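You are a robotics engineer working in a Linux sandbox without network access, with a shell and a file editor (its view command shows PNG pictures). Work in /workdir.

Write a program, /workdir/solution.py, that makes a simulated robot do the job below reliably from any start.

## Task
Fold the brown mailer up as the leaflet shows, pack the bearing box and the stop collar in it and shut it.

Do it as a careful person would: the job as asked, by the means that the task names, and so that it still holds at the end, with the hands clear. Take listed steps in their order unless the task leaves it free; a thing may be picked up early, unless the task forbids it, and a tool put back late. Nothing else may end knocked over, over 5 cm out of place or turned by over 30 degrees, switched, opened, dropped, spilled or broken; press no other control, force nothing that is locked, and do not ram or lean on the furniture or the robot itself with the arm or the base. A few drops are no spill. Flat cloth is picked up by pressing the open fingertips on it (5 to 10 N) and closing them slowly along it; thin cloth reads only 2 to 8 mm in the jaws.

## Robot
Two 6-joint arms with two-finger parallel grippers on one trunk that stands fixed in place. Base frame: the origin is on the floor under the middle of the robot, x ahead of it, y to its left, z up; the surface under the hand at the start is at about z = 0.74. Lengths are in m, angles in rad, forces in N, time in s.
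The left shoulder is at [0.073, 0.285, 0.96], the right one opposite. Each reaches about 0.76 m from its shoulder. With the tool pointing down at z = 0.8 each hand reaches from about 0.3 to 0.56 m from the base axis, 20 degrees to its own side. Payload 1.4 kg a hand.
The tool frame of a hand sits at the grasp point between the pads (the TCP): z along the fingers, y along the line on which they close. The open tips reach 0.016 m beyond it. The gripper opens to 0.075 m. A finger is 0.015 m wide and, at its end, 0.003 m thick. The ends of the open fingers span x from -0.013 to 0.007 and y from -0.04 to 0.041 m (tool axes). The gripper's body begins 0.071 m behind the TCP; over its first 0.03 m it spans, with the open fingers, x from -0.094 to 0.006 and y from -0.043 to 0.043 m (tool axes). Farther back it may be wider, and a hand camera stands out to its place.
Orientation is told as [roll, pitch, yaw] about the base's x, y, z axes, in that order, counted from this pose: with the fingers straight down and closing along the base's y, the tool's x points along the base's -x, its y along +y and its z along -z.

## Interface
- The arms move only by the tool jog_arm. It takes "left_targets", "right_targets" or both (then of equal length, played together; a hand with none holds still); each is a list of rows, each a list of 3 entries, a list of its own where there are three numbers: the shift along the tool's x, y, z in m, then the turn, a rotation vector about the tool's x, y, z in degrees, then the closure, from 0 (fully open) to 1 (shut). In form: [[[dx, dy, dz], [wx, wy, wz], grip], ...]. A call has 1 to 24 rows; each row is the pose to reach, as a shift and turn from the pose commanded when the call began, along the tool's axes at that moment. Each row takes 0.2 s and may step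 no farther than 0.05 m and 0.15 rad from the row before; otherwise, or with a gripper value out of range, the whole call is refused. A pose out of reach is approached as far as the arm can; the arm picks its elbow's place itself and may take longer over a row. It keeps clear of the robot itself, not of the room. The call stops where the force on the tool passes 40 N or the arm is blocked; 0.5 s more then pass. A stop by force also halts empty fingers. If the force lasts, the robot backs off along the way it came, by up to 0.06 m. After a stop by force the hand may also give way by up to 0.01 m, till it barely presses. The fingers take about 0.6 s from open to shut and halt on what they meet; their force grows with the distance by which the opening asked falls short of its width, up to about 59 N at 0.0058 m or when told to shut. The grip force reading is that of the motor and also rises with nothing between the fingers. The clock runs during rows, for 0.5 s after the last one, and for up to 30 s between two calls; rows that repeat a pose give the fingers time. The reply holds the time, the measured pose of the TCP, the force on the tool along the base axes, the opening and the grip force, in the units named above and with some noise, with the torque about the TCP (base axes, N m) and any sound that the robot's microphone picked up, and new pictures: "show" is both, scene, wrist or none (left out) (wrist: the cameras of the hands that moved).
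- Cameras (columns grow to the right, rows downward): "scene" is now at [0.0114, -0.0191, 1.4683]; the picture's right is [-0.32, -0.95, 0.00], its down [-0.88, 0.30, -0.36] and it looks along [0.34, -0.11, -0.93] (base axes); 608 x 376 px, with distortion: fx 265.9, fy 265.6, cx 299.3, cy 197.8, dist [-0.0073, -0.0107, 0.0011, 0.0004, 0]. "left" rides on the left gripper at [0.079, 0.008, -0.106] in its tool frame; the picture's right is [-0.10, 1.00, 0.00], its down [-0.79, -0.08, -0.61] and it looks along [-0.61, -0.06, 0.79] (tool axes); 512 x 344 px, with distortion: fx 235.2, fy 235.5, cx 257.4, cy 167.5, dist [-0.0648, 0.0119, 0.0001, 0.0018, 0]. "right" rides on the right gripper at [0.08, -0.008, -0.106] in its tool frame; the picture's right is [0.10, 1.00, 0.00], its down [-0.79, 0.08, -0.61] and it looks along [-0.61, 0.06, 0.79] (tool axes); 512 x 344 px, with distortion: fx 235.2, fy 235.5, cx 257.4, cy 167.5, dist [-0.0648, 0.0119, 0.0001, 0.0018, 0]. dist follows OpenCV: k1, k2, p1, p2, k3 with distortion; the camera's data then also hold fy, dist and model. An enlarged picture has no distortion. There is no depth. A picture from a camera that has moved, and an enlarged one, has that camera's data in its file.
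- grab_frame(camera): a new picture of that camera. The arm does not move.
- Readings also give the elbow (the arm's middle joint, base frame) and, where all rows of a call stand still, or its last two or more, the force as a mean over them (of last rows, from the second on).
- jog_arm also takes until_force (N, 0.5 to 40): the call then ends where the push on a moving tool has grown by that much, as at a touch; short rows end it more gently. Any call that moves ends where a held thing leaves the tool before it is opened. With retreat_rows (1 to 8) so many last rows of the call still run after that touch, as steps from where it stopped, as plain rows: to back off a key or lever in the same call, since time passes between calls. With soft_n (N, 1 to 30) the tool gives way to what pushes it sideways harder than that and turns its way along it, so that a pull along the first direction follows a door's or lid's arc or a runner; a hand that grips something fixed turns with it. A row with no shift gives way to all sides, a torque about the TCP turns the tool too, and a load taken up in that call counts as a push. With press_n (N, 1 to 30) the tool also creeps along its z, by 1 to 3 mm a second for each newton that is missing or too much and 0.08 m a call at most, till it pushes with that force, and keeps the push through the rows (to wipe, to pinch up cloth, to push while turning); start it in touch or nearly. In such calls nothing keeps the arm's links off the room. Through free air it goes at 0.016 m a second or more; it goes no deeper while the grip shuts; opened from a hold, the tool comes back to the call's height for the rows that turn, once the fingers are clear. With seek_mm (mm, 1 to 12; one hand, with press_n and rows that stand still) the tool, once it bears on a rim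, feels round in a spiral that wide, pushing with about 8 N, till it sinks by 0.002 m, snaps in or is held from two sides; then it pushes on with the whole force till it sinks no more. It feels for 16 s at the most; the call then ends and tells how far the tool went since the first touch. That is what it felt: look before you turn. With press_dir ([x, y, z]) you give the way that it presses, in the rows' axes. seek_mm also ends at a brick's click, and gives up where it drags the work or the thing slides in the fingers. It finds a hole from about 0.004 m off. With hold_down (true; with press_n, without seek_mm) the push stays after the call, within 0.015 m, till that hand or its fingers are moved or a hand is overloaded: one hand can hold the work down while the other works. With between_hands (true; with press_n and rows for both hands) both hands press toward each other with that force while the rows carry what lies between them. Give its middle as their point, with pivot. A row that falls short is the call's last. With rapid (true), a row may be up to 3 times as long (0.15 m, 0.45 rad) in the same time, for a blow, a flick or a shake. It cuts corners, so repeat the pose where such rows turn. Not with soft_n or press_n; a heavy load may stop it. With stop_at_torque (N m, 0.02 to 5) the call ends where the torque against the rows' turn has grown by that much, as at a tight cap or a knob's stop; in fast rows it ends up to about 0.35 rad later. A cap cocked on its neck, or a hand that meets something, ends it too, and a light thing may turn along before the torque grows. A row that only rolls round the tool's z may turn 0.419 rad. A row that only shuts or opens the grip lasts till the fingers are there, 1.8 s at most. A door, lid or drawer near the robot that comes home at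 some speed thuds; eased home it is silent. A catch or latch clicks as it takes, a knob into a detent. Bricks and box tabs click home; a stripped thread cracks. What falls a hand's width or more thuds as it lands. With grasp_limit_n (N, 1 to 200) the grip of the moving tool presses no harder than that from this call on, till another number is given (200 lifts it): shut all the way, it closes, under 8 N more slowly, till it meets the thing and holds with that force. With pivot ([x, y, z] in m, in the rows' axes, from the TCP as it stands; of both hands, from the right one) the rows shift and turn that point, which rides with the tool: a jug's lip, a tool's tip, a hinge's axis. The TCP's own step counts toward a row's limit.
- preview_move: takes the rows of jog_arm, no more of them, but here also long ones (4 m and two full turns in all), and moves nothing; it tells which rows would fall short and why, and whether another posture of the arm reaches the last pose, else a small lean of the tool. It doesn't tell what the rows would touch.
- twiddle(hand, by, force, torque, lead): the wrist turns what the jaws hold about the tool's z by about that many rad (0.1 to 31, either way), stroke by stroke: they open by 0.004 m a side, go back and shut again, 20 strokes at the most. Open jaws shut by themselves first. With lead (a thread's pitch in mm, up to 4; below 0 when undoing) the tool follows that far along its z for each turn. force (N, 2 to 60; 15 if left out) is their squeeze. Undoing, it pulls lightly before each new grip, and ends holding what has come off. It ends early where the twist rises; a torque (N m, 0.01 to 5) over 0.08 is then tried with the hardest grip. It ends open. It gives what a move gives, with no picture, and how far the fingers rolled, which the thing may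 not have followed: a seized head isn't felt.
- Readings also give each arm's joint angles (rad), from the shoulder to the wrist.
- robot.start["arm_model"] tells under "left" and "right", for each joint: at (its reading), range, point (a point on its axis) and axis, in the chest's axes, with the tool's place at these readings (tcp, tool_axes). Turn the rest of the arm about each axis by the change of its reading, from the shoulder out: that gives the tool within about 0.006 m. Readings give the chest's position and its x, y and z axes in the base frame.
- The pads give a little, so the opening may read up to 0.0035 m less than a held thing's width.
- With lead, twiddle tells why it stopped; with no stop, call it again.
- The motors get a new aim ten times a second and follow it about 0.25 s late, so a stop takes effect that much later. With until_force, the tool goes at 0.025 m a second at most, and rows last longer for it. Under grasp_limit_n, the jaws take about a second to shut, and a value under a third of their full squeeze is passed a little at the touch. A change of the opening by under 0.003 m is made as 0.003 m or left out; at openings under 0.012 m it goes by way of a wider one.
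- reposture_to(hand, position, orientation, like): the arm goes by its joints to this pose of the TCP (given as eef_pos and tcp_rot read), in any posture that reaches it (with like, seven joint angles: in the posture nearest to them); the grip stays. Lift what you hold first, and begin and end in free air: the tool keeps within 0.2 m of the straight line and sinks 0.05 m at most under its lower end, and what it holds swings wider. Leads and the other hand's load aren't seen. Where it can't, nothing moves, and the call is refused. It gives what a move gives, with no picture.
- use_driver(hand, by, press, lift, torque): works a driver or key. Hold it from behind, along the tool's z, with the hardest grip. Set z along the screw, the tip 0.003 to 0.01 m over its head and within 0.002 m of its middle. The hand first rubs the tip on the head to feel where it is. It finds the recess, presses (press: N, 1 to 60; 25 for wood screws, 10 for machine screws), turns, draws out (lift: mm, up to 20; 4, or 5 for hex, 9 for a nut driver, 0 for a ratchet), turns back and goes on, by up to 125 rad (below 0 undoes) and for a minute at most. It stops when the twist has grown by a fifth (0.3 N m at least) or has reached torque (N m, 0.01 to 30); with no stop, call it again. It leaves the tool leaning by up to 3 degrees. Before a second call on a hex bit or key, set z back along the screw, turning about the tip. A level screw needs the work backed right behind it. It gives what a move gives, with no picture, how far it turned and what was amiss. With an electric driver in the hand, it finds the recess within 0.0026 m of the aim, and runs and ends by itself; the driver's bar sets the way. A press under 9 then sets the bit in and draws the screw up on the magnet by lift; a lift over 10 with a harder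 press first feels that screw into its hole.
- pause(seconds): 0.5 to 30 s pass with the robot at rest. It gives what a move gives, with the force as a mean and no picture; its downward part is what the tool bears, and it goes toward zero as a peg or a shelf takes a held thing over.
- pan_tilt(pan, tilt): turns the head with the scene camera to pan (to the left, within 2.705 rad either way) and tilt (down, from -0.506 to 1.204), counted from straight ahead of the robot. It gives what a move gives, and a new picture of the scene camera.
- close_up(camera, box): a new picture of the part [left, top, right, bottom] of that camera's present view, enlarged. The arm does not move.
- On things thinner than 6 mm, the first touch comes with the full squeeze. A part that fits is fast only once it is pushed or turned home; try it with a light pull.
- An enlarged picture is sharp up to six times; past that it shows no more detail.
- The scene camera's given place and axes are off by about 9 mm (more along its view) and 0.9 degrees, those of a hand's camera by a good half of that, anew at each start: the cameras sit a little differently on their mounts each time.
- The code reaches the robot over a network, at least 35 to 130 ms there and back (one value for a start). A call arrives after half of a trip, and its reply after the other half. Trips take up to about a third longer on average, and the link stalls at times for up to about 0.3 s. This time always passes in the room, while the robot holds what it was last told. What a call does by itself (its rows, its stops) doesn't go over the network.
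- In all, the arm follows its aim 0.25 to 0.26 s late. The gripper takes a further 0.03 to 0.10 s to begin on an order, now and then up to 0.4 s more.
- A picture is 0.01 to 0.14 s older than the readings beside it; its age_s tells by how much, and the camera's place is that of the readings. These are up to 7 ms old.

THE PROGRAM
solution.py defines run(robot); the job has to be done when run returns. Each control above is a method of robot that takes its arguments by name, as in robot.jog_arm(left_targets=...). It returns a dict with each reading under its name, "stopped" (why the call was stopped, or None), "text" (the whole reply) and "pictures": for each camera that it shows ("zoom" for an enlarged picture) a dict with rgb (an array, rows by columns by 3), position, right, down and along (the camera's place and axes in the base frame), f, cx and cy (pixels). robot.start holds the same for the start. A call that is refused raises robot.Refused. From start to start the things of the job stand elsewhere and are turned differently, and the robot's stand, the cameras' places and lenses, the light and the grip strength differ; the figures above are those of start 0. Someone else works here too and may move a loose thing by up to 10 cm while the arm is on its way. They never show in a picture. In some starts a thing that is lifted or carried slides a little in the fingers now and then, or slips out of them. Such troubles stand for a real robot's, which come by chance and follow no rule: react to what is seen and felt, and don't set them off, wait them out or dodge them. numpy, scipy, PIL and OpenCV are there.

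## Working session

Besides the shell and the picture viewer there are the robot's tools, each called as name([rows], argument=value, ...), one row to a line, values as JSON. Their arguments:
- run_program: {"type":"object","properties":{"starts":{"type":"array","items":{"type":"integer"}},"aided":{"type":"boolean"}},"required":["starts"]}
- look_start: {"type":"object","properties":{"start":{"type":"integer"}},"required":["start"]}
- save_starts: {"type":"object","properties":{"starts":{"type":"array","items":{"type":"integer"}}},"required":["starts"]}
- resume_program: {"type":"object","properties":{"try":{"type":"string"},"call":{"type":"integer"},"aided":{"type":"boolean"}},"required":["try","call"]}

Start 0 reads:
t: 0.0
left_eef_pos: [0.2728, 0.0208, 0.9532]
left_tcp_rot: [-0.002, -0.007, -0.004]
left_contact_force: [-0.6, -0.8, 0.5]
left_moment: [-0.01, 0.02, 0.03]
left_grip_width: 0.075
left_gripper_force: 0.0
left_joint angles: [0.829, 0.414, 0.0, 1.428, 1.293, 1.574, 0.826]
left_elbow: [0.1449, 0.207, 1.2021]
right_eef_pos: [0.3168, -0.2341, 0.9522]
right_tcp_rot: [0.005, 0.002, 0.002]
right_contact_force: [-0.2, 0.2, 0.1]
right_moment: [0.03, 0.02, -0.01]
right_grip_width: 0.075
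right_gripper_force: 0.0
right_joint angles: [0.213, 0.143, 0.0, 1.784, 1.216, 1.566, 0.211]
right_elbow: [0.1161, -0.2879, 1.2211]
chest position: [-0.0001, 0.0002, 0.9599]
chest axes: [[1.0, 0.0, 0.0], [0.0, 1.0, 0.0], [0.0, 0.0, 1.0]]
head pan, tilt: [-0.323, 1.201]
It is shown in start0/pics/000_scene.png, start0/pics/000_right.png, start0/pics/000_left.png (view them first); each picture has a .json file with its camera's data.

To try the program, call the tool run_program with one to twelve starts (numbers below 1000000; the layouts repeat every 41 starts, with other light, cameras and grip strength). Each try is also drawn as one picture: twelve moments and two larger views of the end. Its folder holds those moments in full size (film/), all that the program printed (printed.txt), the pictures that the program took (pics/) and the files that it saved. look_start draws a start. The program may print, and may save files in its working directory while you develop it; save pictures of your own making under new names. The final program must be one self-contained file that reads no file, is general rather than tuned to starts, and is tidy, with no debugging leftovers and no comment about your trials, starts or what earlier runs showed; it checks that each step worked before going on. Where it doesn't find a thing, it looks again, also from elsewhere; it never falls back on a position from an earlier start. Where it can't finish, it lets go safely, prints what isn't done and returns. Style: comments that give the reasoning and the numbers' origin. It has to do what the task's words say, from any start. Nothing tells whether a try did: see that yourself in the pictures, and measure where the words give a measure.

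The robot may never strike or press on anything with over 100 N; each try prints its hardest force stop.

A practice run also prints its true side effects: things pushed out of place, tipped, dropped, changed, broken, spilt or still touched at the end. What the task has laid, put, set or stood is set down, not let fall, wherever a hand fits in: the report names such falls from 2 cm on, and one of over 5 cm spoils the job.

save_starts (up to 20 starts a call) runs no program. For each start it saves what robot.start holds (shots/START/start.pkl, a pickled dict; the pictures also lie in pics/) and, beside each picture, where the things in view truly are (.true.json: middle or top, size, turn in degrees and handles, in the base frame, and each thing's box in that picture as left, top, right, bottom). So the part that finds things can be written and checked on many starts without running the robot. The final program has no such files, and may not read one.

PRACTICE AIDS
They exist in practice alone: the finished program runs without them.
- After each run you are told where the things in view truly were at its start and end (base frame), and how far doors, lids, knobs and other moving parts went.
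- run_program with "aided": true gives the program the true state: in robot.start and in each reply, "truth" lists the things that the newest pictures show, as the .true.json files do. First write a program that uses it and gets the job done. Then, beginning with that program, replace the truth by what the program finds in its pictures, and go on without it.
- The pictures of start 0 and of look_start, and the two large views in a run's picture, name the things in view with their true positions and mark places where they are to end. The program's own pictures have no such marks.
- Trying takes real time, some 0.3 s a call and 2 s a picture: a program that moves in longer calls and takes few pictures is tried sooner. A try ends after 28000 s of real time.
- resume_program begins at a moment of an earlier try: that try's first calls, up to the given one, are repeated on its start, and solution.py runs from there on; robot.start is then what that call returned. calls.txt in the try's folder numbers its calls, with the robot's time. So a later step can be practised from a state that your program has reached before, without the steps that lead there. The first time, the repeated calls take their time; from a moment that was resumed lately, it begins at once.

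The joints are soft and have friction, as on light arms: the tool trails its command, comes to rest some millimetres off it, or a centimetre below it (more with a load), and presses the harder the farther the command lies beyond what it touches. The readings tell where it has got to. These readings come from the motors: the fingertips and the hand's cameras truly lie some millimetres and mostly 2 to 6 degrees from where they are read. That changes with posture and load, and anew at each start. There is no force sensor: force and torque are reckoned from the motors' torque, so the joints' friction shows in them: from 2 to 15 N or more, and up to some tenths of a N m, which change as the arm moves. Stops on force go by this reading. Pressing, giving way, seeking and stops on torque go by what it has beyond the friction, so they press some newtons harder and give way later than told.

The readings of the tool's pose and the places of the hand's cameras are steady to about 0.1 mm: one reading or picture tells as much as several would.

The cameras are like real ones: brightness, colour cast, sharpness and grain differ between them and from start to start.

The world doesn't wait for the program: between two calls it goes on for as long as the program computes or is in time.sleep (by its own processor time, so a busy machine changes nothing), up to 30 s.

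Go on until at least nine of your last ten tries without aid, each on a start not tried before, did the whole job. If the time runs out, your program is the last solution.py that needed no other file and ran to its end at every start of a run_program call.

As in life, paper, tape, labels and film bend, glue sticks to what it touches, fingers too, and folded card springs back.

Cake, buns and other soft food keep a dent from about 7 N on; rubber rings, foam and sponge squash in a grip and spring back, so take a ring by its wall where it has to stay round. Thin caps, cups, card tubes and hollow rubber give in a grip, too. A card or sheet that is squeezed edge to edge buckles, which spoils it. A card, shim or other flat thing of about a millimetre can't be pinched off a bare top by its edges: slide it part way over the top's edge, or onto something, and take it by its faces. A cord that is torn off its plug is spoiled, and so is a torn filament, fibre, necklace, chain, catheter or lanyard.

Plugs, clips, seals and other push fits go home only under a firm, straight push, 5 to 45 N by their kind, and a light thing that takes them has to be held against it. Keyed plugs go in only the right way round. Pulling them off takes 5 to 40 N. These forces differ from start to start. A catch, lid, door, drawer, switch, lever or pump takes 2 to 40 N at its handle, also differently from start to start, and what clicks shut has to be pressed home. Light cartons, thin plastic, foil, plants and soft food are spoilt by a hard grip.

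```bash
cd /workdir; ls -laR . | head -50; cat start0/pics/*.json; nproc; free -g; python3 -c "import numpy, scipy, cv2, PIL; print(numpy.__version__, scipy.__version__, cv2.__version__, PIL.__version__)"; python3 --version
```

```text
.:
total 16
drwxr-xr-x  4 agent agent 4096 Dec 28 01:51 .
drwxr-xr-x 22 root  root  4096 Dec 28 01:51 ..
drwxr-xr-x  2 agent agent 4096 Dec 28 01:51 pics
drwxr-xr-x  3 agent agent 4096 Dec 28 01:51 start0

./pics:
total 8
drwxr-xr-x 2 agent agent 4096 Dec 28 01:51 .
drwxr-xr-x 4 agent agent 4096 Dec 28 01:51 ..

./start0:
total 12
drwxr-xr-x 3 agent agent 4096 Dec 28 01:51 .
drwxr-xr-x 4 agent agent 4096 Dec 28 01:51 ..
drwxr-xr-x 2 agent agent 4096 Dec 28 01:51 pics

./start0/pics:
total 756
drwxr-xr-x 2 agent agent   4096 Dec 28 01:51 .
drwxr-xr-x 3 agent agent   4096 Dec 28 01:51 ..
-rw-r--r-- 1 agent agent    275 Jan  1  1970 000_left.json
-rw-r--r-- 1 agent agent 217905 Jan  1  1970 000_left.png
-rw-r--r-- 1 agent agent    276 Jan  1  1970 000_right.json
-rw-r--r-- 1 agent agent 217309 Jan  1  1970 000_right.png
-rw-r--r-- 1 agent agent    277 Jan  1  1970 000_scene.json
-rw-r--r-- 1 agent agent 309846 Jan  1  1970 000_scene.png
{"position": [0.1926, 0.0276, 1.0597], "right": [0.1003, 0.995, 0.0003], "down": [0.7831, -0.0791, 0.6168], "along": [0.6137, -0.0616, -0.7872], "f": 235.2, "cx": 257.4, "cy": 167.5, "fy": 235.5, "dist": [-0.0648, 0.0119, 0.0001, 0.0018, 0], "model": "radial", "age_s": 0.02}{"position": [0.2364, -0.2424, 1.0591], "right": [-0.0997, 0.995, 0.0066], "down": [0.7883, 0.0749, 0.6107], "along": [0.6072, 0.0662, -0.7918], "f": 235.2, "cx": 257.4, "cy": 167.5, "fy": 235.5, "dist": [-0.0648, 0.0119, 0.0001, 0.0018, 0], "model": "radial", "age_s": 0.045}{"position": [0.0114, -0.0191, 1.4683], "right": [-0.3168, -0.9485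, 0.0], "down": [-0.884, 0.2953, -0.3624], "along": [0.3437, -0.1148, -0.932], "f": 265.9, "cx": 299.3, "cy": 197.8, "fy": 265.6, "dist": [-0.0073, -0.0107, 0.0011, 0.0004, 0], "model": "radial", "age_s": 0.029}2
               total        used        free      shared  buff/cache   available
Mem:               3           0           3           0           0           3
Swap:              0           0           0
2.3.5 1.16.1 4.12.0 12.3.0
Python 3.13.15
```

View /workdir/start0/pics/000_scene.png

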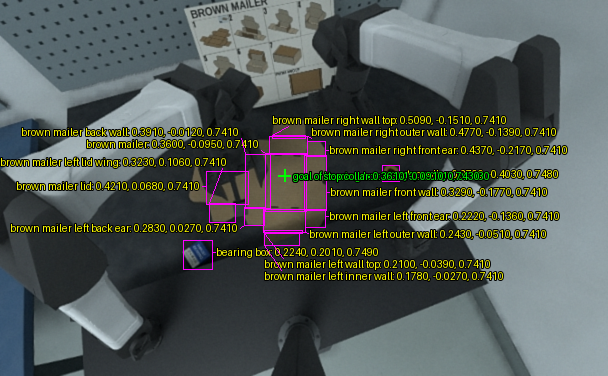

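View /workdir/start0/pics/000_right.png

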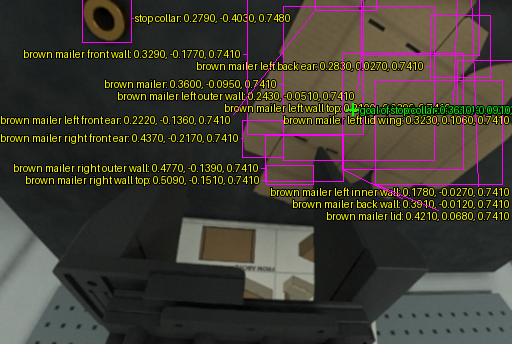

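View /workdir/start0/pics/000_left.png

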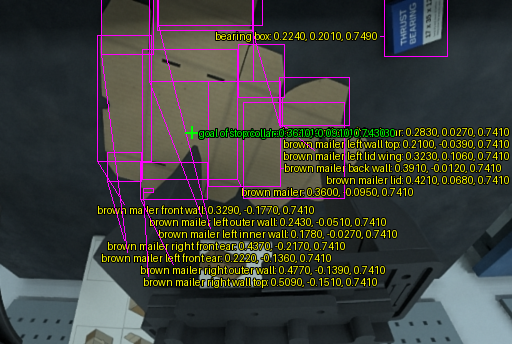

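save_starts(starts=[0,1,2,3,4,5,6,7,8,9,10,11,12,13,14,15,16,17,18,19])

```text
shots/0: start.pkl, pics/000_scene.true.json, pics/000_right.true.json, pics/000_left.true.json
shots/1: start.pkl, pics/000_scene.true.json, pics/000_right.true.json, pics/000_left.true.json
shots/2: start.pkl, pics/000_scene.true.json, pics/000_right.true.json, pics/000_left.true.json
shots/3: start.pkl, pics/000_scene.true.json, pics/000_right.true.json, pics/000_left.true.json
shots/4: start.pkl, pics/000_scene.true.json, pics/000_right.true.json, pics/000_left.true.json
shots/5: start.pkl, pics/000_scene.true.json, pics/000_right.true.json, pics/000_left.true.json
shots/6: start.pkl, pics/000_scene.true.json, pics/000_right.true.json, pics/000_left.true.json
shots/7: start.pkl, pics/000_scene.true.json, pics/000_right.true.json, pics/000_left.true.json
shots/8: start.pkl, pics/000_scene.true.json, pics/000_right.true.json, pics/000_left.true.json
shots/9: start.pkl, pics/000_scene.true.json, pics/000_right.true.json, pics/000_left.true.json
shots/10: start.pkl, pics/000_scene.true.json, pics/000_right.true.json, pics/000_left.true.json
shots/11: start.pkl, pics/000_scene.true.json, pics/000_right.true.json, pics/000_left.true.json
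shots/12: start.pkl, pics/000_scene.true.json, pics/000_right.true.json, pics/000_left.true.json
shots/13: start.pkl, pics/000_scene.true.json, pics/000_right.true.json, pics/000_left.true.json
shots/14: start.pkl, pics/000_scene.true.json, pics/000_right.true.json, pics/000_left.true.json
shots/15: start.pkl, pics/000_scene.true.json, pics/000_right.true.json, pics/000_left.true.json
shots/16: start.pkl, pics/000_scene.true.json, pics/000_right.true.json, pics/000_left.true.json
shots/17: start.pkl, pics/000_scene.true.json, pics/000_right.true.json, pics/000_left.true.json
shots/18: start.pkl, pics/000_scene.true.json, pics/000_right.true.json, pics/000_left.true.json
shots/19: start.pkl, pics/000_scene.true.json, pics/000_right.true.json, pics/000_left.true.json
```

```bash
cd /workdir; ls -R shots | head -30; cat shots/0/pics/*scene*.true.json
```

```text
shots:
0
1
10
11
12
13
14
15
16
17
18
19
2
3
4
5
6
7
8
9

shots/0:
pics
start.pkl

shots/0/pics:
000_left.json
000_left.png
000_left.true.json
{"time_s": 0.0, "things": [{"name": "brown mailer", "centre": [0.36, -0.095, 0.741], "size": [0.186, 0.113, 0.003], "yaw": -21.0, "tilt": 0, "foot_top_z": [0.74, 0.743], "box": [265, 153, 306, 211]}, {"name": "bearing box", "centre": [0.224, 0.201, 0.749], "size": [0.054, 0.054, 0.018], "yaw": -160.0, "tilt": 0, "foot_top_z": [0.74, 0.758], "box": [183, 240, 212, 269]}, {"name": "brown mailer inside", "top": [0.361, -0.091, 0.743], "size": [0.142, 0.086], "yaw": -21.0}, {"name": "stop collar", "centre": [0.279, -0.403, 0.748], "size": [0.044, 0.044, 0.017], "yaw": -154.0, "tilt": 0, "foot_top_z": [0.74, 0.757], "box": [382, 165, 399, 181]}, {"name": "brown mailer left back ear", "centre": [0.283, 0.027, 0.741], "handles": [[0.263, 0.03, 0.741]], "moves": "turns", "axis": [0.35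, 0.94, 0.0], "pivot": [0.307, 0.02, 0.741], "now": 0.0, "shut_open": [90.0, 0.0], "box": [244, 207, 264, 225]}, {"name": "brown mailer front wall", "centre": [0.329, -0.177, 0.741], "moves": "turns", "axis": [-0.94, 0.35, 0.0], "pivot": [0.34, -0.148, 0.741], "now": 0.0, "shut_open": [90.0, 0.0], "box": [304, 155, 326, 210]}, {"name": "brown mailer left outer wall", "centre": [0.243, -0.051, 0.741], "moves": "turns", "axis": [0.35, 0.94, 0.0], "pivot": [0.272, -0.062, 0.741], "now": -0.0, "shut_open": [90.0, 0.0], "box": [263, 209, 305, 232]}, {"name": "brown mailer left wall top", "centre": [0.21, -0.039, 0.741], "moves": "turns", "axis": [0.35, 0.94, 0.0], "pivot": [0.213, -0.04, 0.741], "now": -0.0, "shut_open": [90.0, 0.0], "box": [264, 230, 302, 233]}, {"name": "brown mailer left lid wing", "centre": [0.323, 0.106, 0.741], "handles": [[0.306, 0.124, 0.741]], "moves": "turns", "axis": [0.35, 0.94, 0.0], "pivot": [0.344, 0.096, 0.741], "now": 0.0, "shut_open": [90.0, 0.0], "box": [209, 203, 235, 222]}, {"name": "brown mailer left inner wall", "centre": [0.178, -0.027, 0.741], "handles": [[0.156, -0.018, 0.741]], "moves": "turns", "axis": [0.35, 0.94, 0.0], "pivot": [0.207, -0.038, 0.741], "now": 0.0, "shut_open": [90.0, 0.0], "box": [264, 232, 299, 245]}, {"name": "brown mailer back wall", "centre": [0.391, -0.012, 0.741], "moves": "turns", "axis": [0.94, -0.35, 0.0], "pivot": [0.38, -0.042, 0.741], "now": -0.0, "shut_open": [90.0, 0.0], "box": [245, 154, 270, 208]}, {"name": "brown mailer right front ear", "centre": [0.437, -0.217, 0.741], "handles": [[0.456, -0.22, 0.741]], "moves": "turns", "axis": [-0.35, -0.94, 0.0], "pivot": [0.413, -0.21, 0.741], "now": -0.0, "shut_open": [90.0, 0.0], "box": [307, 141, 325, 156]}, {"name": "brown mailer left front ear", "centre":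 [0.222, -0.136, 0.741], "handles": [[0.205, -0.125, 0.741]], "moves": "turns", "axis": [0.35, 0.94, 0.0], "pivot": [0.244, -0.146, 0.741], "now": -0.0, "shut_open": [90.0, 0.0], "box": [305, 209, 325, 227]}, {"name": "brown mailer lid", "centre": [0.421, 0.068, 0.741], "moves": "turns", "axis": [0.94, -0.35, 0.0], "pivot": [0.402, 0.017, 0.741], "now": -0.0, "shut_open": [90.0, 0.0], "box": [206, 171, 248, 204]}, {"name": "brown mailer right outer wall", "centre": [0.477, -0.139, 0.741], "moves": "turns", "axis": [-0.35, -0.94, 0.0], "pivot": [0.447, -0.128, 0.741], "now": -0.0, "shut_open": [90.0, 0.0], "box": [269, 136, 307, 154]}, {"name": "brown mailer right wall top", "centre": [0.509, -0.151, 0.741], "moves": "turns", "axis": [-0.35, -0.94, 0.0], "pivot": [0.506, -0.15, 0.741], "now": 0.0, "shut_open": [90.0, 0.0], "box": [272, 135, 305, 138]}]}
```

```bash
cd /workdir; cat > /tmp/a.py <<'E'
import pickle, json, numpy as np
s=pickle.load(open('shots/0/start.pkl','rb'))
def show(d,ind=0):
    for k,v in d.items():
        if isinstance(v,dict): print(' '*ind+k); show(v,ind+2)
        elif isinstance(v,np.ndarray) and v.size>20: print(' '*ind+k,v.shape,v.dtype)
        else: print(' '*ind+k,repr(v)[:1500])
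show(s)
E
python3 /tmp/a.py
python3 - <<'E'
import json,glob
for i in range(20):
    T={}
    for c in ['scene','left','right']:
        for t in json.load(open(f'/workdir/shots/{i}/pics/000_{c}.true.json'))['things']: T[t['name']]=t
    o=[]
    for n in ['brown mailer','bearing box','stop collar']:
        t=T.get(n)
        o.append(f"{t['centre']} {t['size']} {t['yaw']}" if t else 'none')
    print(i,' | '.join(o), [n for n in T if 'mailer' not in n and n not in('bearing box','stop collar')])
E
```

```text
stopped None
text 't: 0.0\nleft_eef_pos: [0.2728, 0.0208, 0.9532]\nleft_tcp_rot: [-0.002, -0.007, -0.004]\nleft_contact_force: [-0.6, -0.8, 0.5]\nleft_moment: [-0.01, 0.02, 0.03]\nleft_grip_width: 0.075\nleft_gripper_force: 0.0\nleft_joint angles: [0.829, 0.414, 0.0, 1.428, 1.293, 1.574, 0.826]\nleft_elbow: [0.1449, 0.207, 1.2021]\nright_eef_pos: [0.3168, -0.2341, 0.9522]\nright_tcp_rot: [0.005, 0.002, 0.002]\nright_contact_force: [-0.2, 0.2, 0.1]\nright_moment: [0.03, 0.02, -0.01]\nright_grip_width: 0.075\nright_gripper_force: 0.0\nright_joint angles: [0.213, 0.143, 0.0, 1.784, 1.216, 1.566, 0.211]\nright_elbow: [0.1161, -0.2879, 1.2211]\nchest position: [-0.0001, 0.0002, 0.9599]\nchest axes: [[1.0, 0.0, 0.0], [0.0, 1.0, 0.0], [0.0, 0.0, 1.0]]\nhead pan, tilt: [-0.323, 1.201]'
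t 0.0
left_eef_pos [0.2728, 0.0208, 0.9532]
left_tcp_rot [-0.002, -0.007, -0.004]
left_contact_force [-0.6, -0.8, 0.5]
left_moment [-0.01, 0.02, 0.03]
left_grip_width 0.075
left_gripper_force 0.0
left_joint angles [0.829, 0.414, 0.0, 1.428, 1.293, 1.574, 0.826]
left_elbow [0.1449, 0.207, 1.2021]
right_eef_pos [0.3168, -0.2341, 0.9522]
right_tcp_rot [0.005, 0.002, 0.002]
right_contact_force [-0.2, 0.2, 0.1]
right_moment [0.03, 0.02, -0.01]
right_grip_width 0.075
right_gripper_force 0.0
right_joint angles [0.213, 0.143, 0.0, 1.784, 1.216, 1.566, 0.211]
right_elbow [0.1161, -0.2879, 1.2211]
chest position [-0.0001, 0.0002, 0.9599]
chest axes [[1.0, 0.0, 0.0], [0.0, 1.0, 0.0], [0.0, 0.0, 1.0]]
head pan, tilt [-0.323, 1.201]
pictures
  scene
    position array([ 0.0114, -0.0191,  1.4683])
    right array([-0.3168, -0.9485,  0.    ])
    down array([-0.884 ,  0.2953, -0.3624])
    along array([ 0.3437, -0.1148, -0.932 ])
    f 265.9
    cx 299.3
    cy 197.8
    fy 265.6
    dist array([-0.0073, -0.0107,  0.0011,  0.0004,  0.    ])
    model 'radial'
    age_s 0.029
    rgb (376, 608, 3) uint8
  right
    position array([ 0.2364, -0.2424,  1.0591])
    right array([-0.0997,  0.995 ,  0.0066])
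    down array([0.7883, 0.0749, 0.6107])
    along array([ 0.6072,  0.0662, -0.7918])
    f 235.2
    cx 257.4
    cy 167.5
    fy 235.5
    dist array([-0.0648,  0.0119,  0.0001,  0.0018,  0.    ])
    model 'radial'
    age_s 0.045
    rgb (344, 512, 3) uint8
  left
    position array([0.1926, 0.0276, 1.0597])
    right array([1.003e-01, 9.950e-01, 3.000e-04])
    down array([ 0.7831, -0.0791,  0.6168])
    along array([ 0.6137, -0.0616, -0.7872])
    f 235.2
    cx 257.4
    cy 167.5
    fy 235.5
    dist array([-0.0648,  0.0119,  0.0001,  0.0018,  0.    ])
    model 'radial'
    age_s 0.02
    rgb (344, 512, 3) uint8
arm_model
  left
    at [0.82903, 0.41399, 0.0, 1.42838, 1.29399, 1.57446, 0.82554]
    range [[-2.58309, 3.01942], [-1.53589, 2.05949], [0.0, 0.0], [0.03491, 3.05433], [-1.53589, 1.53589], [0.03491, 3.10669], [-2.05949, 2.05949]]
    point [[0.06, 0.3, -0.0409], [0.0735, 0.2852, 0.0], [0.0735, 0.2852, 0.0], [0.1452, 0.2069, 0.2417], [0.3156, 0.0211, 0.2338], [0.3425, -0.0083, 0.16], [0.3161, 0.0207, 0.1245]]
    axis [[0.0, 0.0, -1.0], [0.7373, 0.6756, 0.0], [0.0, 0.0, 0.0], [0.7373, 0.6756, 0.0], [0.7373, 0.6756, 0.0], [0.6756, -0.7373, 0.0052], [-0.0063, 0.0014, 1.0]]
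    slides [False, False, False, False, False, False, False]
    tcp [0.2729, 0.0207, -0.0068]
    tool_axes [[-1.0, 0.0035, -0.0063], [0.0035, 1.0, -0.0014], [0.0063, -0.0014, -1.0]]
  right
    at [0.2131, 0.14224, 0.0, 1.7832, 1.21684, 1.56504, 0.21171]
    range [[-2.58309, 3.01942], [-1.53589, 2.05949], [0.0, 0.0], [0.03491, 3.05433], [-1.53589, 1.53589], [0.03491, 3.10669], [-2.05949, 2.05949]]
    point [[0.06, -0.3, -0.0409], [0.0795, -0.2957, 0.0], [0.0795, -0.2957, 0.0], [0.1161, -0.2878, 0.2613], [0.3611, -0.2348, 0.2325], [0.3996, -0.2265, 0.1585], [0.3609, -0.2347, 0.1232]]
    axis [[0.0, 0.0, 1.0], [-0.2115, 0.9774, 0.0], [0.0, 0.0, 0.0], [-0.2115, 0.9774, 0.0], [-0.2115, 0.9774, 0.0], [-0.9774, -0.2115, 0.0008], [-0.002, 0.0055, -1.0]]
    slides [False, False, False, False, False, False, False]
    tcp [0.3167, -0.234, -0.0077]
    tool_axes [[-1.0, -0.0015, 0.0019], [-0.0015, 1.0, 0.0055], [-0.002, 0.0055, -1.0]]
0 [0.36, -0.095, 0.741] [0.186, 0.113, 0.003] -21.0 | [0.224, 0.201, 0.749] [0.054, 0.054, 0.018] -160.0 | [0.279, -0.403, 0.748] [0.044, 0.044, 0.017] -154.0 []
1 [0.28, -0.018, 0.741] [0.186, 0.113, 0.003] -105.0 | [0.327, 0.3, 0.749] [0.054, 0.054, 0.018] 162.0 | [0.461, -0.359, 0.748] [0.044, 0.044, 0.017] 2.0 []
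2 [0.293, -0.071, 0.741] [0.186, 0.113, 0.003] -122.0 | [0.292, 0.217, 0.749] [0.054, 0.054, 0.018] -45.0 | [0.341, -0.411, 0.748] [0.044, 0.044, 0.017] 61.0 []
3 [0.406, 0.012, 0.741] [0.186, 0.113, 0.003] -102.0 | [0.53, 0.283, 0.749] [0.054, 0.054, 0.018] -60.0 | [0.351, -0.25, 0.748] [0.044, 0.044, 0.017] -42.0 []
4 [0.382, -0.137, 0.741] [0.186, 0.113, 0.003] 38.0 | [0.399, 0.26, 0.749] [0.054, 0.054, 0.018] 148.0 | [0.259, -0.421, 0.748] [0.044, 0.044, 0.017] -137.0 []
5 [0.248, 0.018, 0.741] [0.186, 0.113, 0.003] -114.0 | [0.2, 0.354, 0.749] [0.054, 0.054, 0.018] -53.0 | [0.353, -0.4, 0.748] [0.044, 0.044, 0.017] 164.0 []
6 [0.464, -0.056, 0.741] [0.186, 0.113, 0.003] -77.0 | [0.56, 0.208, 0.749] [0.054, 0.054, 0.018] 81.0 | [0.616, -0.388, 0.748] [0.044, 0.044, 0.017] -83.0 []
7 [0.308, -0.181, 0.741] [0.186, 0.113, 0.003] -106.0 | [0.233, 0.237, 0.749] [0.054, 0.054, 0.018] 11.0 | [0.466, -0.489, 0.748] [0.044, 0.044, 0.017] 48.0 []
8 [0.38, -0.196, 0.741] [0.186, 0.113, 0.003] -69.0 | [0.391, 0.217, 0.749] [0.054, 0.054, 0.018] 128.0 | [0.55, -0.389, 0.748] [0.044, 0.044, 0.017] 141.0 []
9 [0.342, 0.016, 0.741] [0.186, 0.113, 0.003] -96.0 | [0.442, 0.244, 0.749] [0.054, 0.054, 0.018] -58.0 | [0.455, -0.201, 0.748] [0.044, 0.044, 0.017] -100.0 []
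10 [0.396, -0.187, 0.741] [0.186, 0.113, 0.003] -63.0 | [0.382, 0.179, 0.749] [0.054, 0.054, 0.018] -88.0 | [0.41, -0.451, 0.748] [0.044, 0.044, 0.017] 52.0 []
11 [0.365, -0.149, 0.741] [0.186, 0.113, 0.003] -114.0 | [0.504, 0.157, 0.749] [0.054, 0.054, 0.018] 55.0 | [0.347, -0.423, 0.748] [0.044, 0.044, 0.017] 145.0 []
12 [0.314, -0.164, 0.741] [0.186, 0.113, 0.003] -148.0 | [0.252, 0.066, 0.749] [0.054, 0.054, 0.018] 45.0 | [0.25, -0.473, 0.748] [0.044, 0.044, 0.017] -12.0 []
13 [0.474, -0.04, 0.741] [0.186, 0.113, 0.003] -48.0 | [0.405, 0.27, 0.749] [0.054, 0.054, 0.018] 171.0 | [0.517, -0.263, 0.748] [0.044, 0.044, 0.017] 5.0 []
14 [0.541, -0.015, 0.741] [0.186, 0.113, 0.003] 137.0 | [0.402, 0.22, 0.749] [0.054, 0.054, 0.018] -139.0 | [0.383, -0.338, 0.748] [0.044, 0.044, 0.017] 79.0 []
15 [0.259, -0.116, 0.741] [0.186, 0.113, 0.003] -60.0 | [0.312, 0.119, 0.749] [0.054, 0.054, 0.018] 51.0 | [0.243, -0.358, 0.748] [0.044, 0.044, 0.017] -69.0 []
16 [0.481, 0.015, 0.741] [0.186, 0.113, 0.003] -65.0 | [0.53, 0.336, 0.749] [0.054, 0.054, 0.018] 149.0 | [0.475, -0.233, 0.748] [0.044, 0.044, 0.017] 179.0 []
17 [0.416, -0.052, 0.741] [0.186, 0.113, 0.003] -105.0 | [0.534, 0.222, 0.749] [0.054, 0.054, 0.018] 45.0 | [0.528, -0.239, 0.748] [0.044, 0.044, 0.017] 26.0 []
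18 [0.4, -0.054, 0.741] [0.186, 0.113, 0.003] -75.0 | [0.478, 0.237, 0.749] [0.054, 0.054, 0.018] 67.0 | [0.357, -0.361, 0.748] [0.044, 0.044, 0.017] 18.0 []
19 [0.452, 0.017, 0.741] [0.186, 0.113, 0.003] -118.0 | [0.379, 0.386, 0.749] [0.054, 0.054, 0.018] -52.0 | [0.551, -0.345, 0.748] [0.044, 0.044, 0.017] 74.0 []
```

```bash
cd /workdir; mkdir -p v; python3 - <<'E'
import pickle, cv2, numpy as np
ims=[]
for i in range(12):
    s=pickle.load(open(f'shots/{i}/start.pkl','rb'))
    im=s['pictures']['scene']['rgb'][:,:,::-1].copy()
    cv2.putText(im,str(i),(5,20),0,0.7,(0,255,255),2)
    ims.append(im)
cv2.imwrite('v/m.png',np.vstack([np.hstack(ims[r*3:r*3+3]) for r in range(4)]))
E
```

```text
(no output)
```

View /workdir/v/m.png

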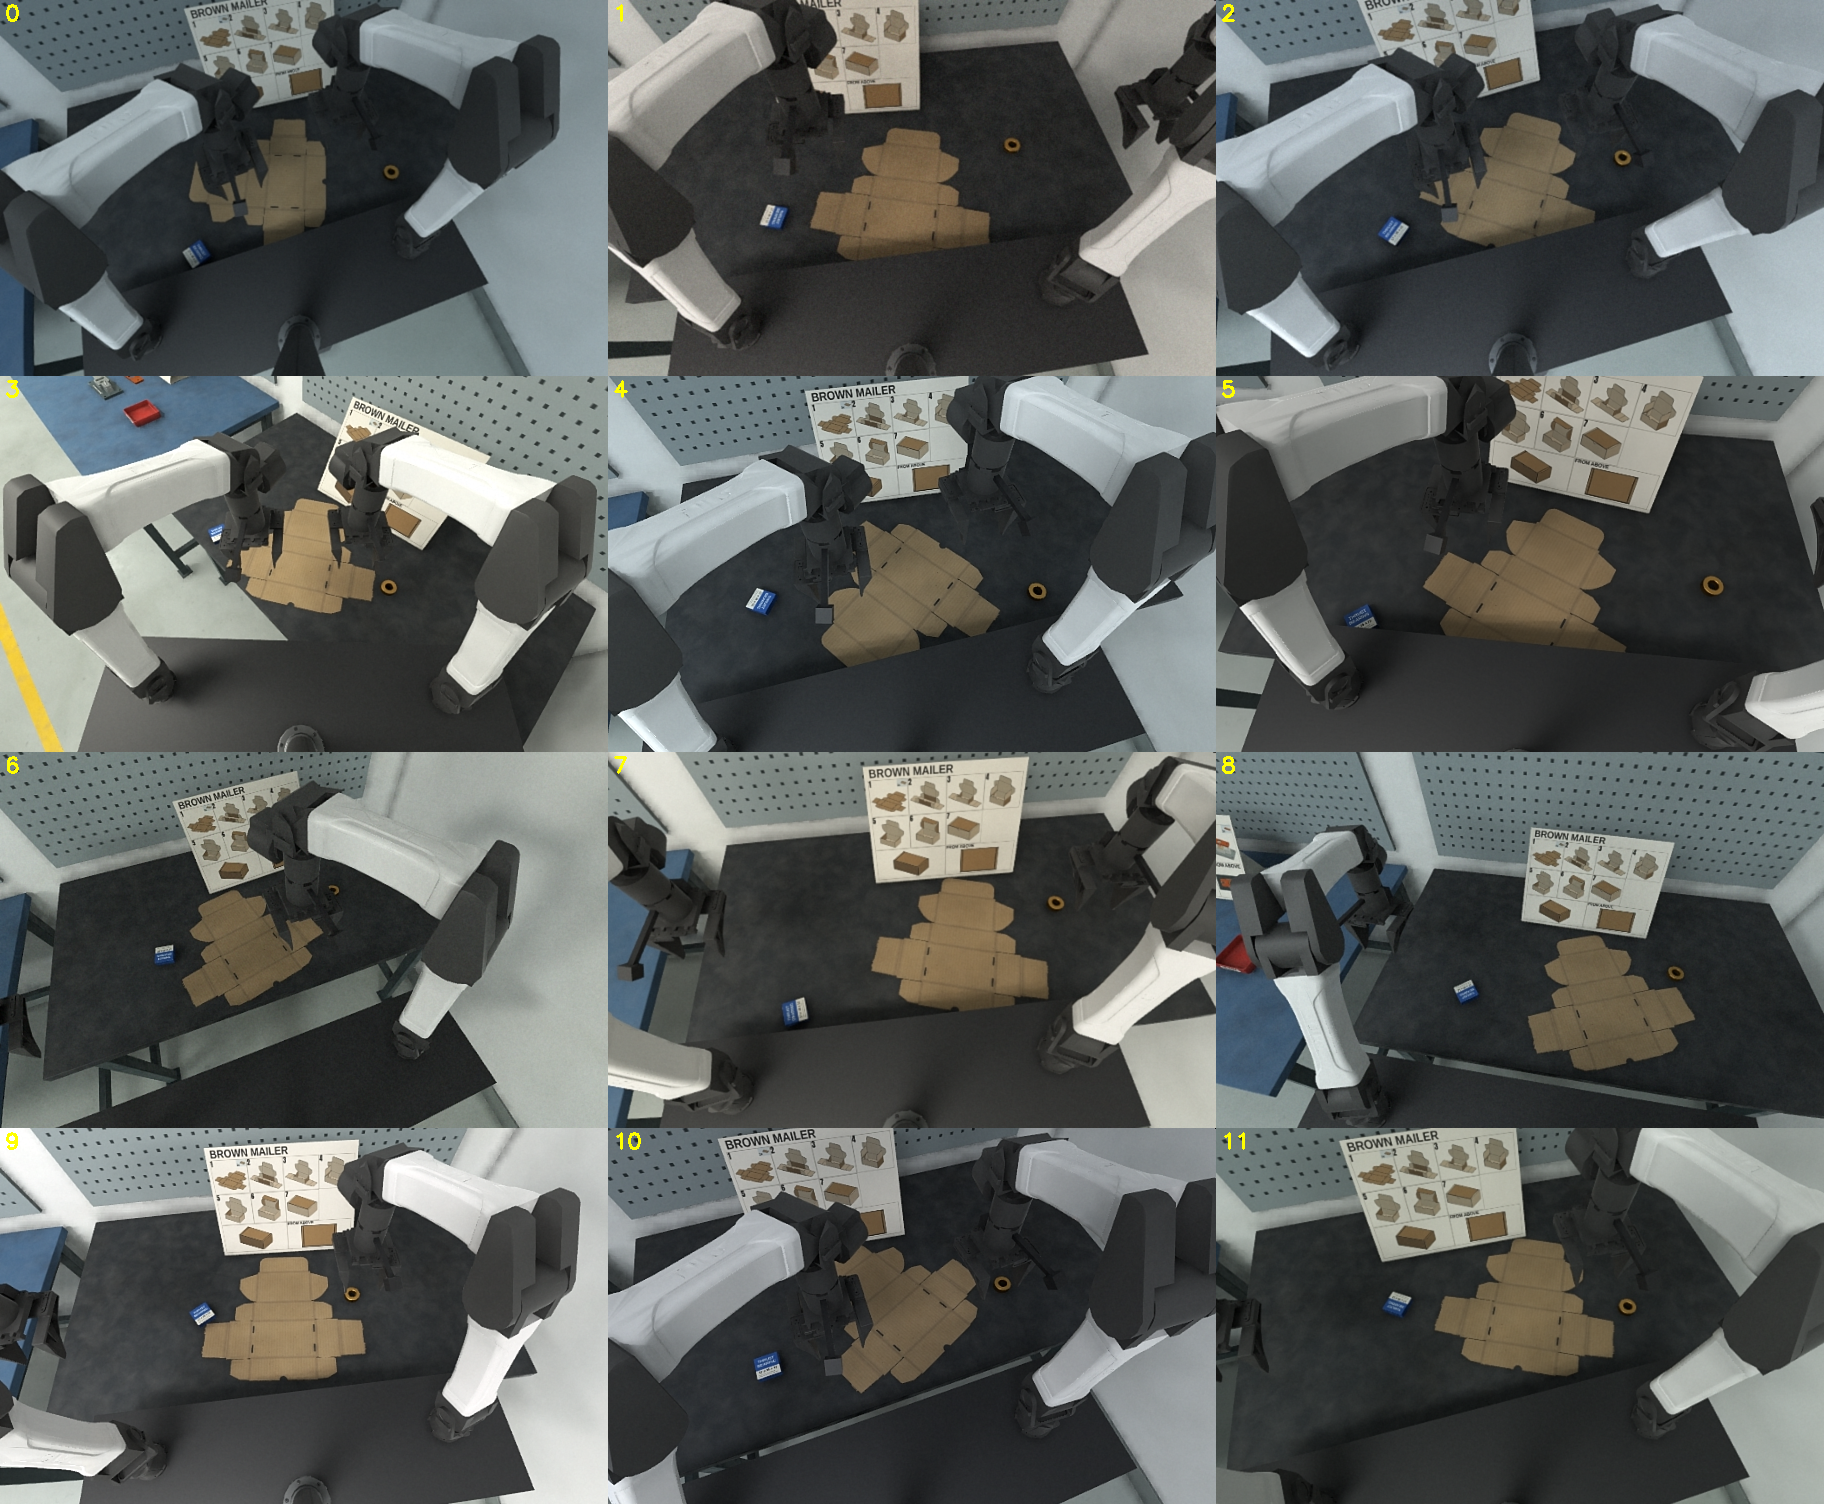

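```bash
cd /workdir; cat > solution.py <<'E'
import numpy as np, cv2
def run(robot):
    print(robot.start['text'])
    def sv(r,n,k='zoom'):
        cv2.imwrite(n+'.png', r['pictures'][k]['rgb'][:,:,::-1])
    r=robot.close_up(camera='scene',box=[245,0,435,135]); sv(r,'leaf'); print(r['text']); print({k:v for k,v in r['pictures']['zoom'].items() if k!='rgb'}, r['pictures']['zoom']['rgb'].shape)
    r=robot.close_up(camera='scene',box=[255,10,345,70]); sv(r,'leaf1')
    r=robot.close_up(camera='scene',box=[330,10,420,70]); sv(r,'leaf2')
    r=robot.close_up(camera='scene',box=[255,55,345,115]); sv(r,'leaf3')
    r=robot.close_up(camera='scene',box=[325,60,420,130]); sv(r,'leaf4')
    r=robot.close_up(camera='scene',box=[250,115,460,270]); sv(r,'blank')
    print(robot.start.get('truth'))
    print([a for a in dir(robot) if not a.startswith('_')])
E
```

```text
(no output)
```

run_program(starts=[7], aided=true)

```text
start 7: the program ran to its end; ended at 0 s after 6 calls; force stops 0; side effects: none; picture: runs/002_start7/film.png
truly, at the start (base frame, m): brown mailer middle [0.308, -0.181, 0.741], turned -106.0 degrees; bearing box middle [0.233, 0.237, 0.749], turned 11.0 degrees; brown mailer inside top [0.312, -0.182, 0.743], turned -106.0 degrees; stop collar middle [0.466, -0.489, 0.748], turned 48.0 degrees; brown mailer right inner wall middle [0.253, -0.367, 0.741], turned to 0.0 degrees (shut 90.0, open 0.0); brown mailer right wall top middle [0.263, -0.335, 0.741], turned to 0.0 degrees (shut 90.0, open 0.0); brown mailer right back ear middle [0.359, -0.316, 0.741], turned to 0.0 degrees (shut 90.0, open 0.0); brown mailer right outer wall middle [0.273, -0.301, 0.741], turned to -0.0 degrees (shut 90.0, open 0.0); brown mailer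 right lid wing middle [0.446, -0.331, 0.741], turned to 0.0 degrees (shut 90.0, open 0.0); brown mailer right front ear middle [0.193, -0.267, 0.741], turned to -0.0 degrees (shut 90.0, open 0.0); brown mailer back wall middle [0.393, -0.206, 0.741], turned to -0.0 degrees (shut 90.0, open 0.0); brown mailer lid middle [0.476, -0.23, 0.741], turned to -0.0 degrees (shut 90.0, open 0.0); brown mailer tuck flap middle [0.555, -0.254, 0.741], turned to -0.0 degrees (shut 90.0, open 0.0); brown mailer front wall middle [0.224, -0.156, 0.741], turned to 0.0 degrees (shut 90.0, open 0.0); brown mailer left inner wall middle [0.363, 0.005, 0.741], turned to 0.0 degrees (shut 90.0, open 0.0); brown mailer left lid wing middle [0.506, -0.13, 0.741], turned to 0.0 degrees (shut 90.0, open 0.0)
truly, at the end (base frame, m): brown mailer middle [0.308, -0.181, 0.741], turned -106.0 degrees; bearing box middle [0.233, 0.237, 0.749], turned 11.0 degrees; brown mailer inside top [0.312, -0.182, 0.743], turned -106.0 degrees; stop collar middle [0.466, -0.489, 0.748], turned 48.0 degrees; brown mailer right inner wall middle [0.253, -0.367, 0.741], turned to 0.0 degrees (shut 90.0, open 0.0); brown mailer right wall top middle [0.263, -0.335, 0.741], turned to 0.0 degrees (shut 90.0, open 0.0); brown mailer right back ear middle [0.359, -0.316, 0.741], turned to 0.0 degrees (shut 90.0, open 0.0); brown mailer right outer wall middle [0.273, -0.301, 0.741], turned to -0.0 degrees (shut 90.0, open 0.0); brown mailer right lid wing middle [0.446, -0.331, 0.741], turned to 0.0 degrees (shut 90.0, open 0.0); brown mailer right front ear middle [0.193, -0.267, 0.741], turned to -0.0 degrees (shut 90.0, open 0.0); brown mailer back wall middle [0.393, -0.206, 0.741], turned to -0.0 degrees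 (shut 90.0, open 0.0); brown mailer lid middle [0.476, -0.23, 0.741], turned to -0.0 degrees (shut 90.0, open 0.0); brown mailer tuck flap middle [0.555, -0.254, 0.741], turned to -0.0 degrees (shut 90.0, open 0.0); brown mailer front wall middle [0.224, -0.156, 0.741], turned to 0.0 degrees (shut 90.0, open 0.0); brown mailer left inner wall middle [0.363, 0.005, 0.741], turned to 0.0 degrees (shut 90.0, open 0.0); brown mailer left lid wing middle [0.506, -0.13, 0.741], turned to 0.0 degrees (shut 90.0, open 0.0)
truly, parts that move: brown mailer right inner wall turns from 90 (shut) to 0 (open) degrees: 0 at the start, 0 to 0 on the way, 0 at the end; brown mailer right wall top turns from 90 (shut) to 0 (open) degrees: 0 at the start, 0 to 0 on the way, 0 at the end; brown mailer right back ear turns from 90 (shut) to 0 (open) degrees: 0 at the start, 0 to 0 on the way, 0 at the end; brown mailer right outer wall turns from 90 (shut) to 0 (open) degrees: -0 at the start, -0 to -0 on the way, -0 at the end; brown mailer right lid wing turns from 90 (shut) to 0 (open) degrees: 0 at the start, 0 to 0 on the way, 0 at the end; brown mailer right front ear turns from 90 (shut) to 0 (open) degrees: -0 at the start, -0 to -0 on the way, -0 at the end; brown mailer back wall turns from 90 (shut) to 0 (open) degrees: -0 at the start, -0 to -0 on the way, -0 at the end; brown mailer lid turns from 90 (shut) to 0 (open) degrees: -0 at the start, -0 to -0 on the way, -0 at the end
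67, 0.741], 'handles': [[0.247, -0.39, 0.741]], 'moves': 'turns', 'axis': [-0.96, 0.28, 0.0], 'pivot': [0.262, -0.338, 0.741], 'now': 0.0, 'shut_open': [90.0, 0.0]}, {'name': 'brown mailer right wall top', 'centre': [0.263, -0.335, 0.741], 'moves': 'turns', 'axis': [-0.96, 0.28, 0.0], 'pivot': [0.264, -0.331, 0.741], 'now': 0.0, 'shut_open': [90.0, 0.0]}, {'name': 'brown mailer right back ear', 'centre': [0.359, -0.316, 0.741], 'handles': [[0.35, -0.333, 0.741]], 'moves': 'turns', 'axis': [-0.96, 0.28, 0.0], 'pivot': [0.368, -0.292, 0.741], 'now': 0.0, 'shut_open': [90.0, 0.0]}, {'name': 'brown mailer right outer wall', 'centre': [0.273, -0.301, 0.741], 'moves': 'turns', 'axis': [-0.96, 0.28, 0.0], 'pivot': [0.282, -0.271, 0.741], 'now': -0.0, 'shut_open': [90.0, 0.0]}, {'name': 'brown mailer right lid wing', 'centre': [0.446, -0.331, 0.741], 'handles': [[0.451, -0.356, 0.741]], 'moves': 'turns', 'axis': [-0.96, 0.28, 0.0], 'pivot': [0.451, -0.309, 0.741], 'now': 0.0, 'shut_open': [90.0, 0.0]}, {'name': 'brown mailer right front ear', 'centre': [0.193, -0.267, 0.741], 'handles': [[0.191, -0.287, 0.741]], 'moves': 'turns', 'axis': [-0.96, 0.28, 0.0], 'pivot': [0.198, -0.242, 0.741], 'now': -0.0, 'shut_open': [90.0, 0.0]}, {'name': 'brown mailer back wall', 'centre': [0.393, -0.206, 0.741], 'moves': 'turns', 'axis': [-0.28, -0.96, 0.0], 'pivot': [0.362, -0.197, 0.741], 'now': -0.0, 'shut_open': [90.0, 0.0]}, {'name': 'brown mailer lid', 'centre': [0.476, -0.23, 0.741], 'moves': 'turns', 'axis': [-0.28, -0.96, 0.0], 'pivot': [0.423, -0.215, 0.741], 'now': -0.0, 'shut_open': [90.0, 0.0]}, {'name': 'brown mailer tuck flap', 'centre': [0.555, -0.254, 0.741], 'handles': [[0.574, -0.259, 0.741]], 'moves': 'turns', 'axis': [-0.28, -0.96, 0.0], 'pivot': [0.528, -0.246, 0.741], 'now':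 -0.0, 'shut_open': [90.0, 0.0]}, {'name': 'brown mailer front wall', 'centre': [0.224, -0.156, 0.741], 'moves': 'turns', 'axis': [0.28, 0.96, 0.0], 'pivot': [0.254, -0.165, 0.741], 'now': 0.0, 'shut_open': [90.0, 0.0]}, {'name': 'brown mailer left inner wall', 'centre': [0.363, 0.005, 0.741], 'handles': [[0.37, 0.027, 0.741]], 'moves': 'turns', 'axis': [0.96, -0.28, 0.0], 'pivot': [0.354, -0.025, 0.741], 'now': 0.0, 'shut_open': [90.0, 0.0]}, {'name': 'brown mailer left lid wing', 'centre': [0.506, -0.13, 0.741], 'handles': [[0.523, -0.111, 0.741]], 'moves': 'turns', 'axis': [0.96, -0.28, 0.0], 'pivot': [0.497, -0.151, 0.741], 'now': 0.0, 'shut_open': [90.0, 0.0]}]
['Refused', 'start']
```

```bash
cd /workdir; ls -R runs | head -50; head -c 2500 runs/002_start7/printed.txt | tail -c 1700; cat runs/002_start7/calls.txt
```

```text
runs:
002_start7

runs/002_start7:
blank.png
calls.txt
film
film.png
leaf.png
leaf1.png
leaf2.png
leaf3.png
leaf4.png
pics
printed.txt
solution.py

runs/002_start7/film:
00_0s.png
01_0s.png
02_0s.png
03_0s.png
04_0s.png
05_0s.png
06_0s.png
07_0s.png
08_0s.png
09_0s.png
10_0s.png
11_0s.png

runs/002_start7/pics:
000_left.json
000_left.png
000_right.json
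000_right.png
000_scene.json
000_scene.png
001_zoom.json
001_zoom.png
002_zoom.json
002_zoom.png
003_zoom.json
003_zoom.png
004_zoom.json
004_zoom.png
005_zoom.json
005_zoom.png
006_zoom.json
006_zoom.png
: array([ 0.0216, -0.0083,  1.474 ]), 'right': array([-0.1217, -0.9926,  0.    ]), 'down': array([-0.889 ,  0.109 , -0.4447]), 'along': array([ 0.4414, -0.0541, -0.8957]), 'f': 823.0, 'cx': 190.9, 'cy': 550.4, 'age_s': 0.049} (378, 608, 3)
[{'name': 'brown mailer', 'centre': [0.308, -0.181, 0.741], 'size': [0.186, 0.113, 0.003], 'yaw': -106.0, 'tilt': 0, 'foot_top_z': [0.74, 0.743]}, {'name': 'bearing box', 'centre': [0.233, 0.237, 0.749], 'size': [0.054, 0.054, 0.018], 'yaw': 11.0, 'tilt': 0, 'foot_top_z': [0.74, 0.758]}, {'name': 'brown mailer inside', 'top': [0.312, -0.182, 0.743], 'size': [0.142, 0.086], 'yaw': -106.0}, {'name': 'stop collar', 'centre': [0.466, -0.489, 0.748], 'size': [0.044, 0.044, 0.017], 'yaw': 48.0, 'tilt': 0, 'foot_top_z': [0.74, 0.757]}, {'name': 'brown mailer right inner wall', 'centre': [0.253, -0.367, 0.741], 'handles': [[0.247, -0.39, 0.741]], 'moves': 'turns', 'axis': [-0.96, 0.28, 0.0], 'pivot': [0.262, -0.338, 0.741], 'now': 0.0, 'shut_open': [90.0, 0.0]}, {'name': 'brown mailer right wall top', 'centre': [0.263, -0.335, 0.741], 'moves': 'turns', 'axis': [-0.96, 0.28, 0.0], 'pivot': [0.264, -0.331, 0.741], 'now': 0.0, 'shut_open': [90.0, 0.0]}, {'name': 'brown mailer right back ear', 'centre': [0.359, -0.316, 0.741], 'handles': [[0.35, -0.333, 0.741]], 'moves': 'turns', 'axis': [-0.96, 0.28, 0.0], 'pivot': [0.368, -0.292, 0.741], 'now': 0.0, 'shut_open': [90.0, 0.0]}, {'name': 'brown mailer right outer wall', 'centre': [0.273, -0.301, 0.741], 'moves': 'turns', 'axis': [-0.96, 0.28, 0.0], 'pivot': [0.282, -0.271, 0.741], 'now': -0.0, 'shut_open':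 [90.0, 0.0]}, {'name': 'brown mailer right lid wing', 'centre': [0.446, -0.331, 0.741], 'handl1 0.1 s close_up
2 0.1 s close_up
3 0.1 s close_up
4 0.2 s close_up
5 0.3 s close_up
6 0.3 s close_up
```

```bash
cd /workdir/runs/002_start7; python3 - <<'E'
import cv2,numpy as np
a=[cv2.imread(f'leaf{i}.png') for i in range(1,5)]
a=[cv2.resize(x,(912,567),interpolation=cv2.INTER_CUBIC) for x in a]
cv2.imwrite('/workdir/v/m.png',np.vstack([np.hstack(a[:2]),np.hstack(a[2:])]))
E
```

```text
(no output)
```

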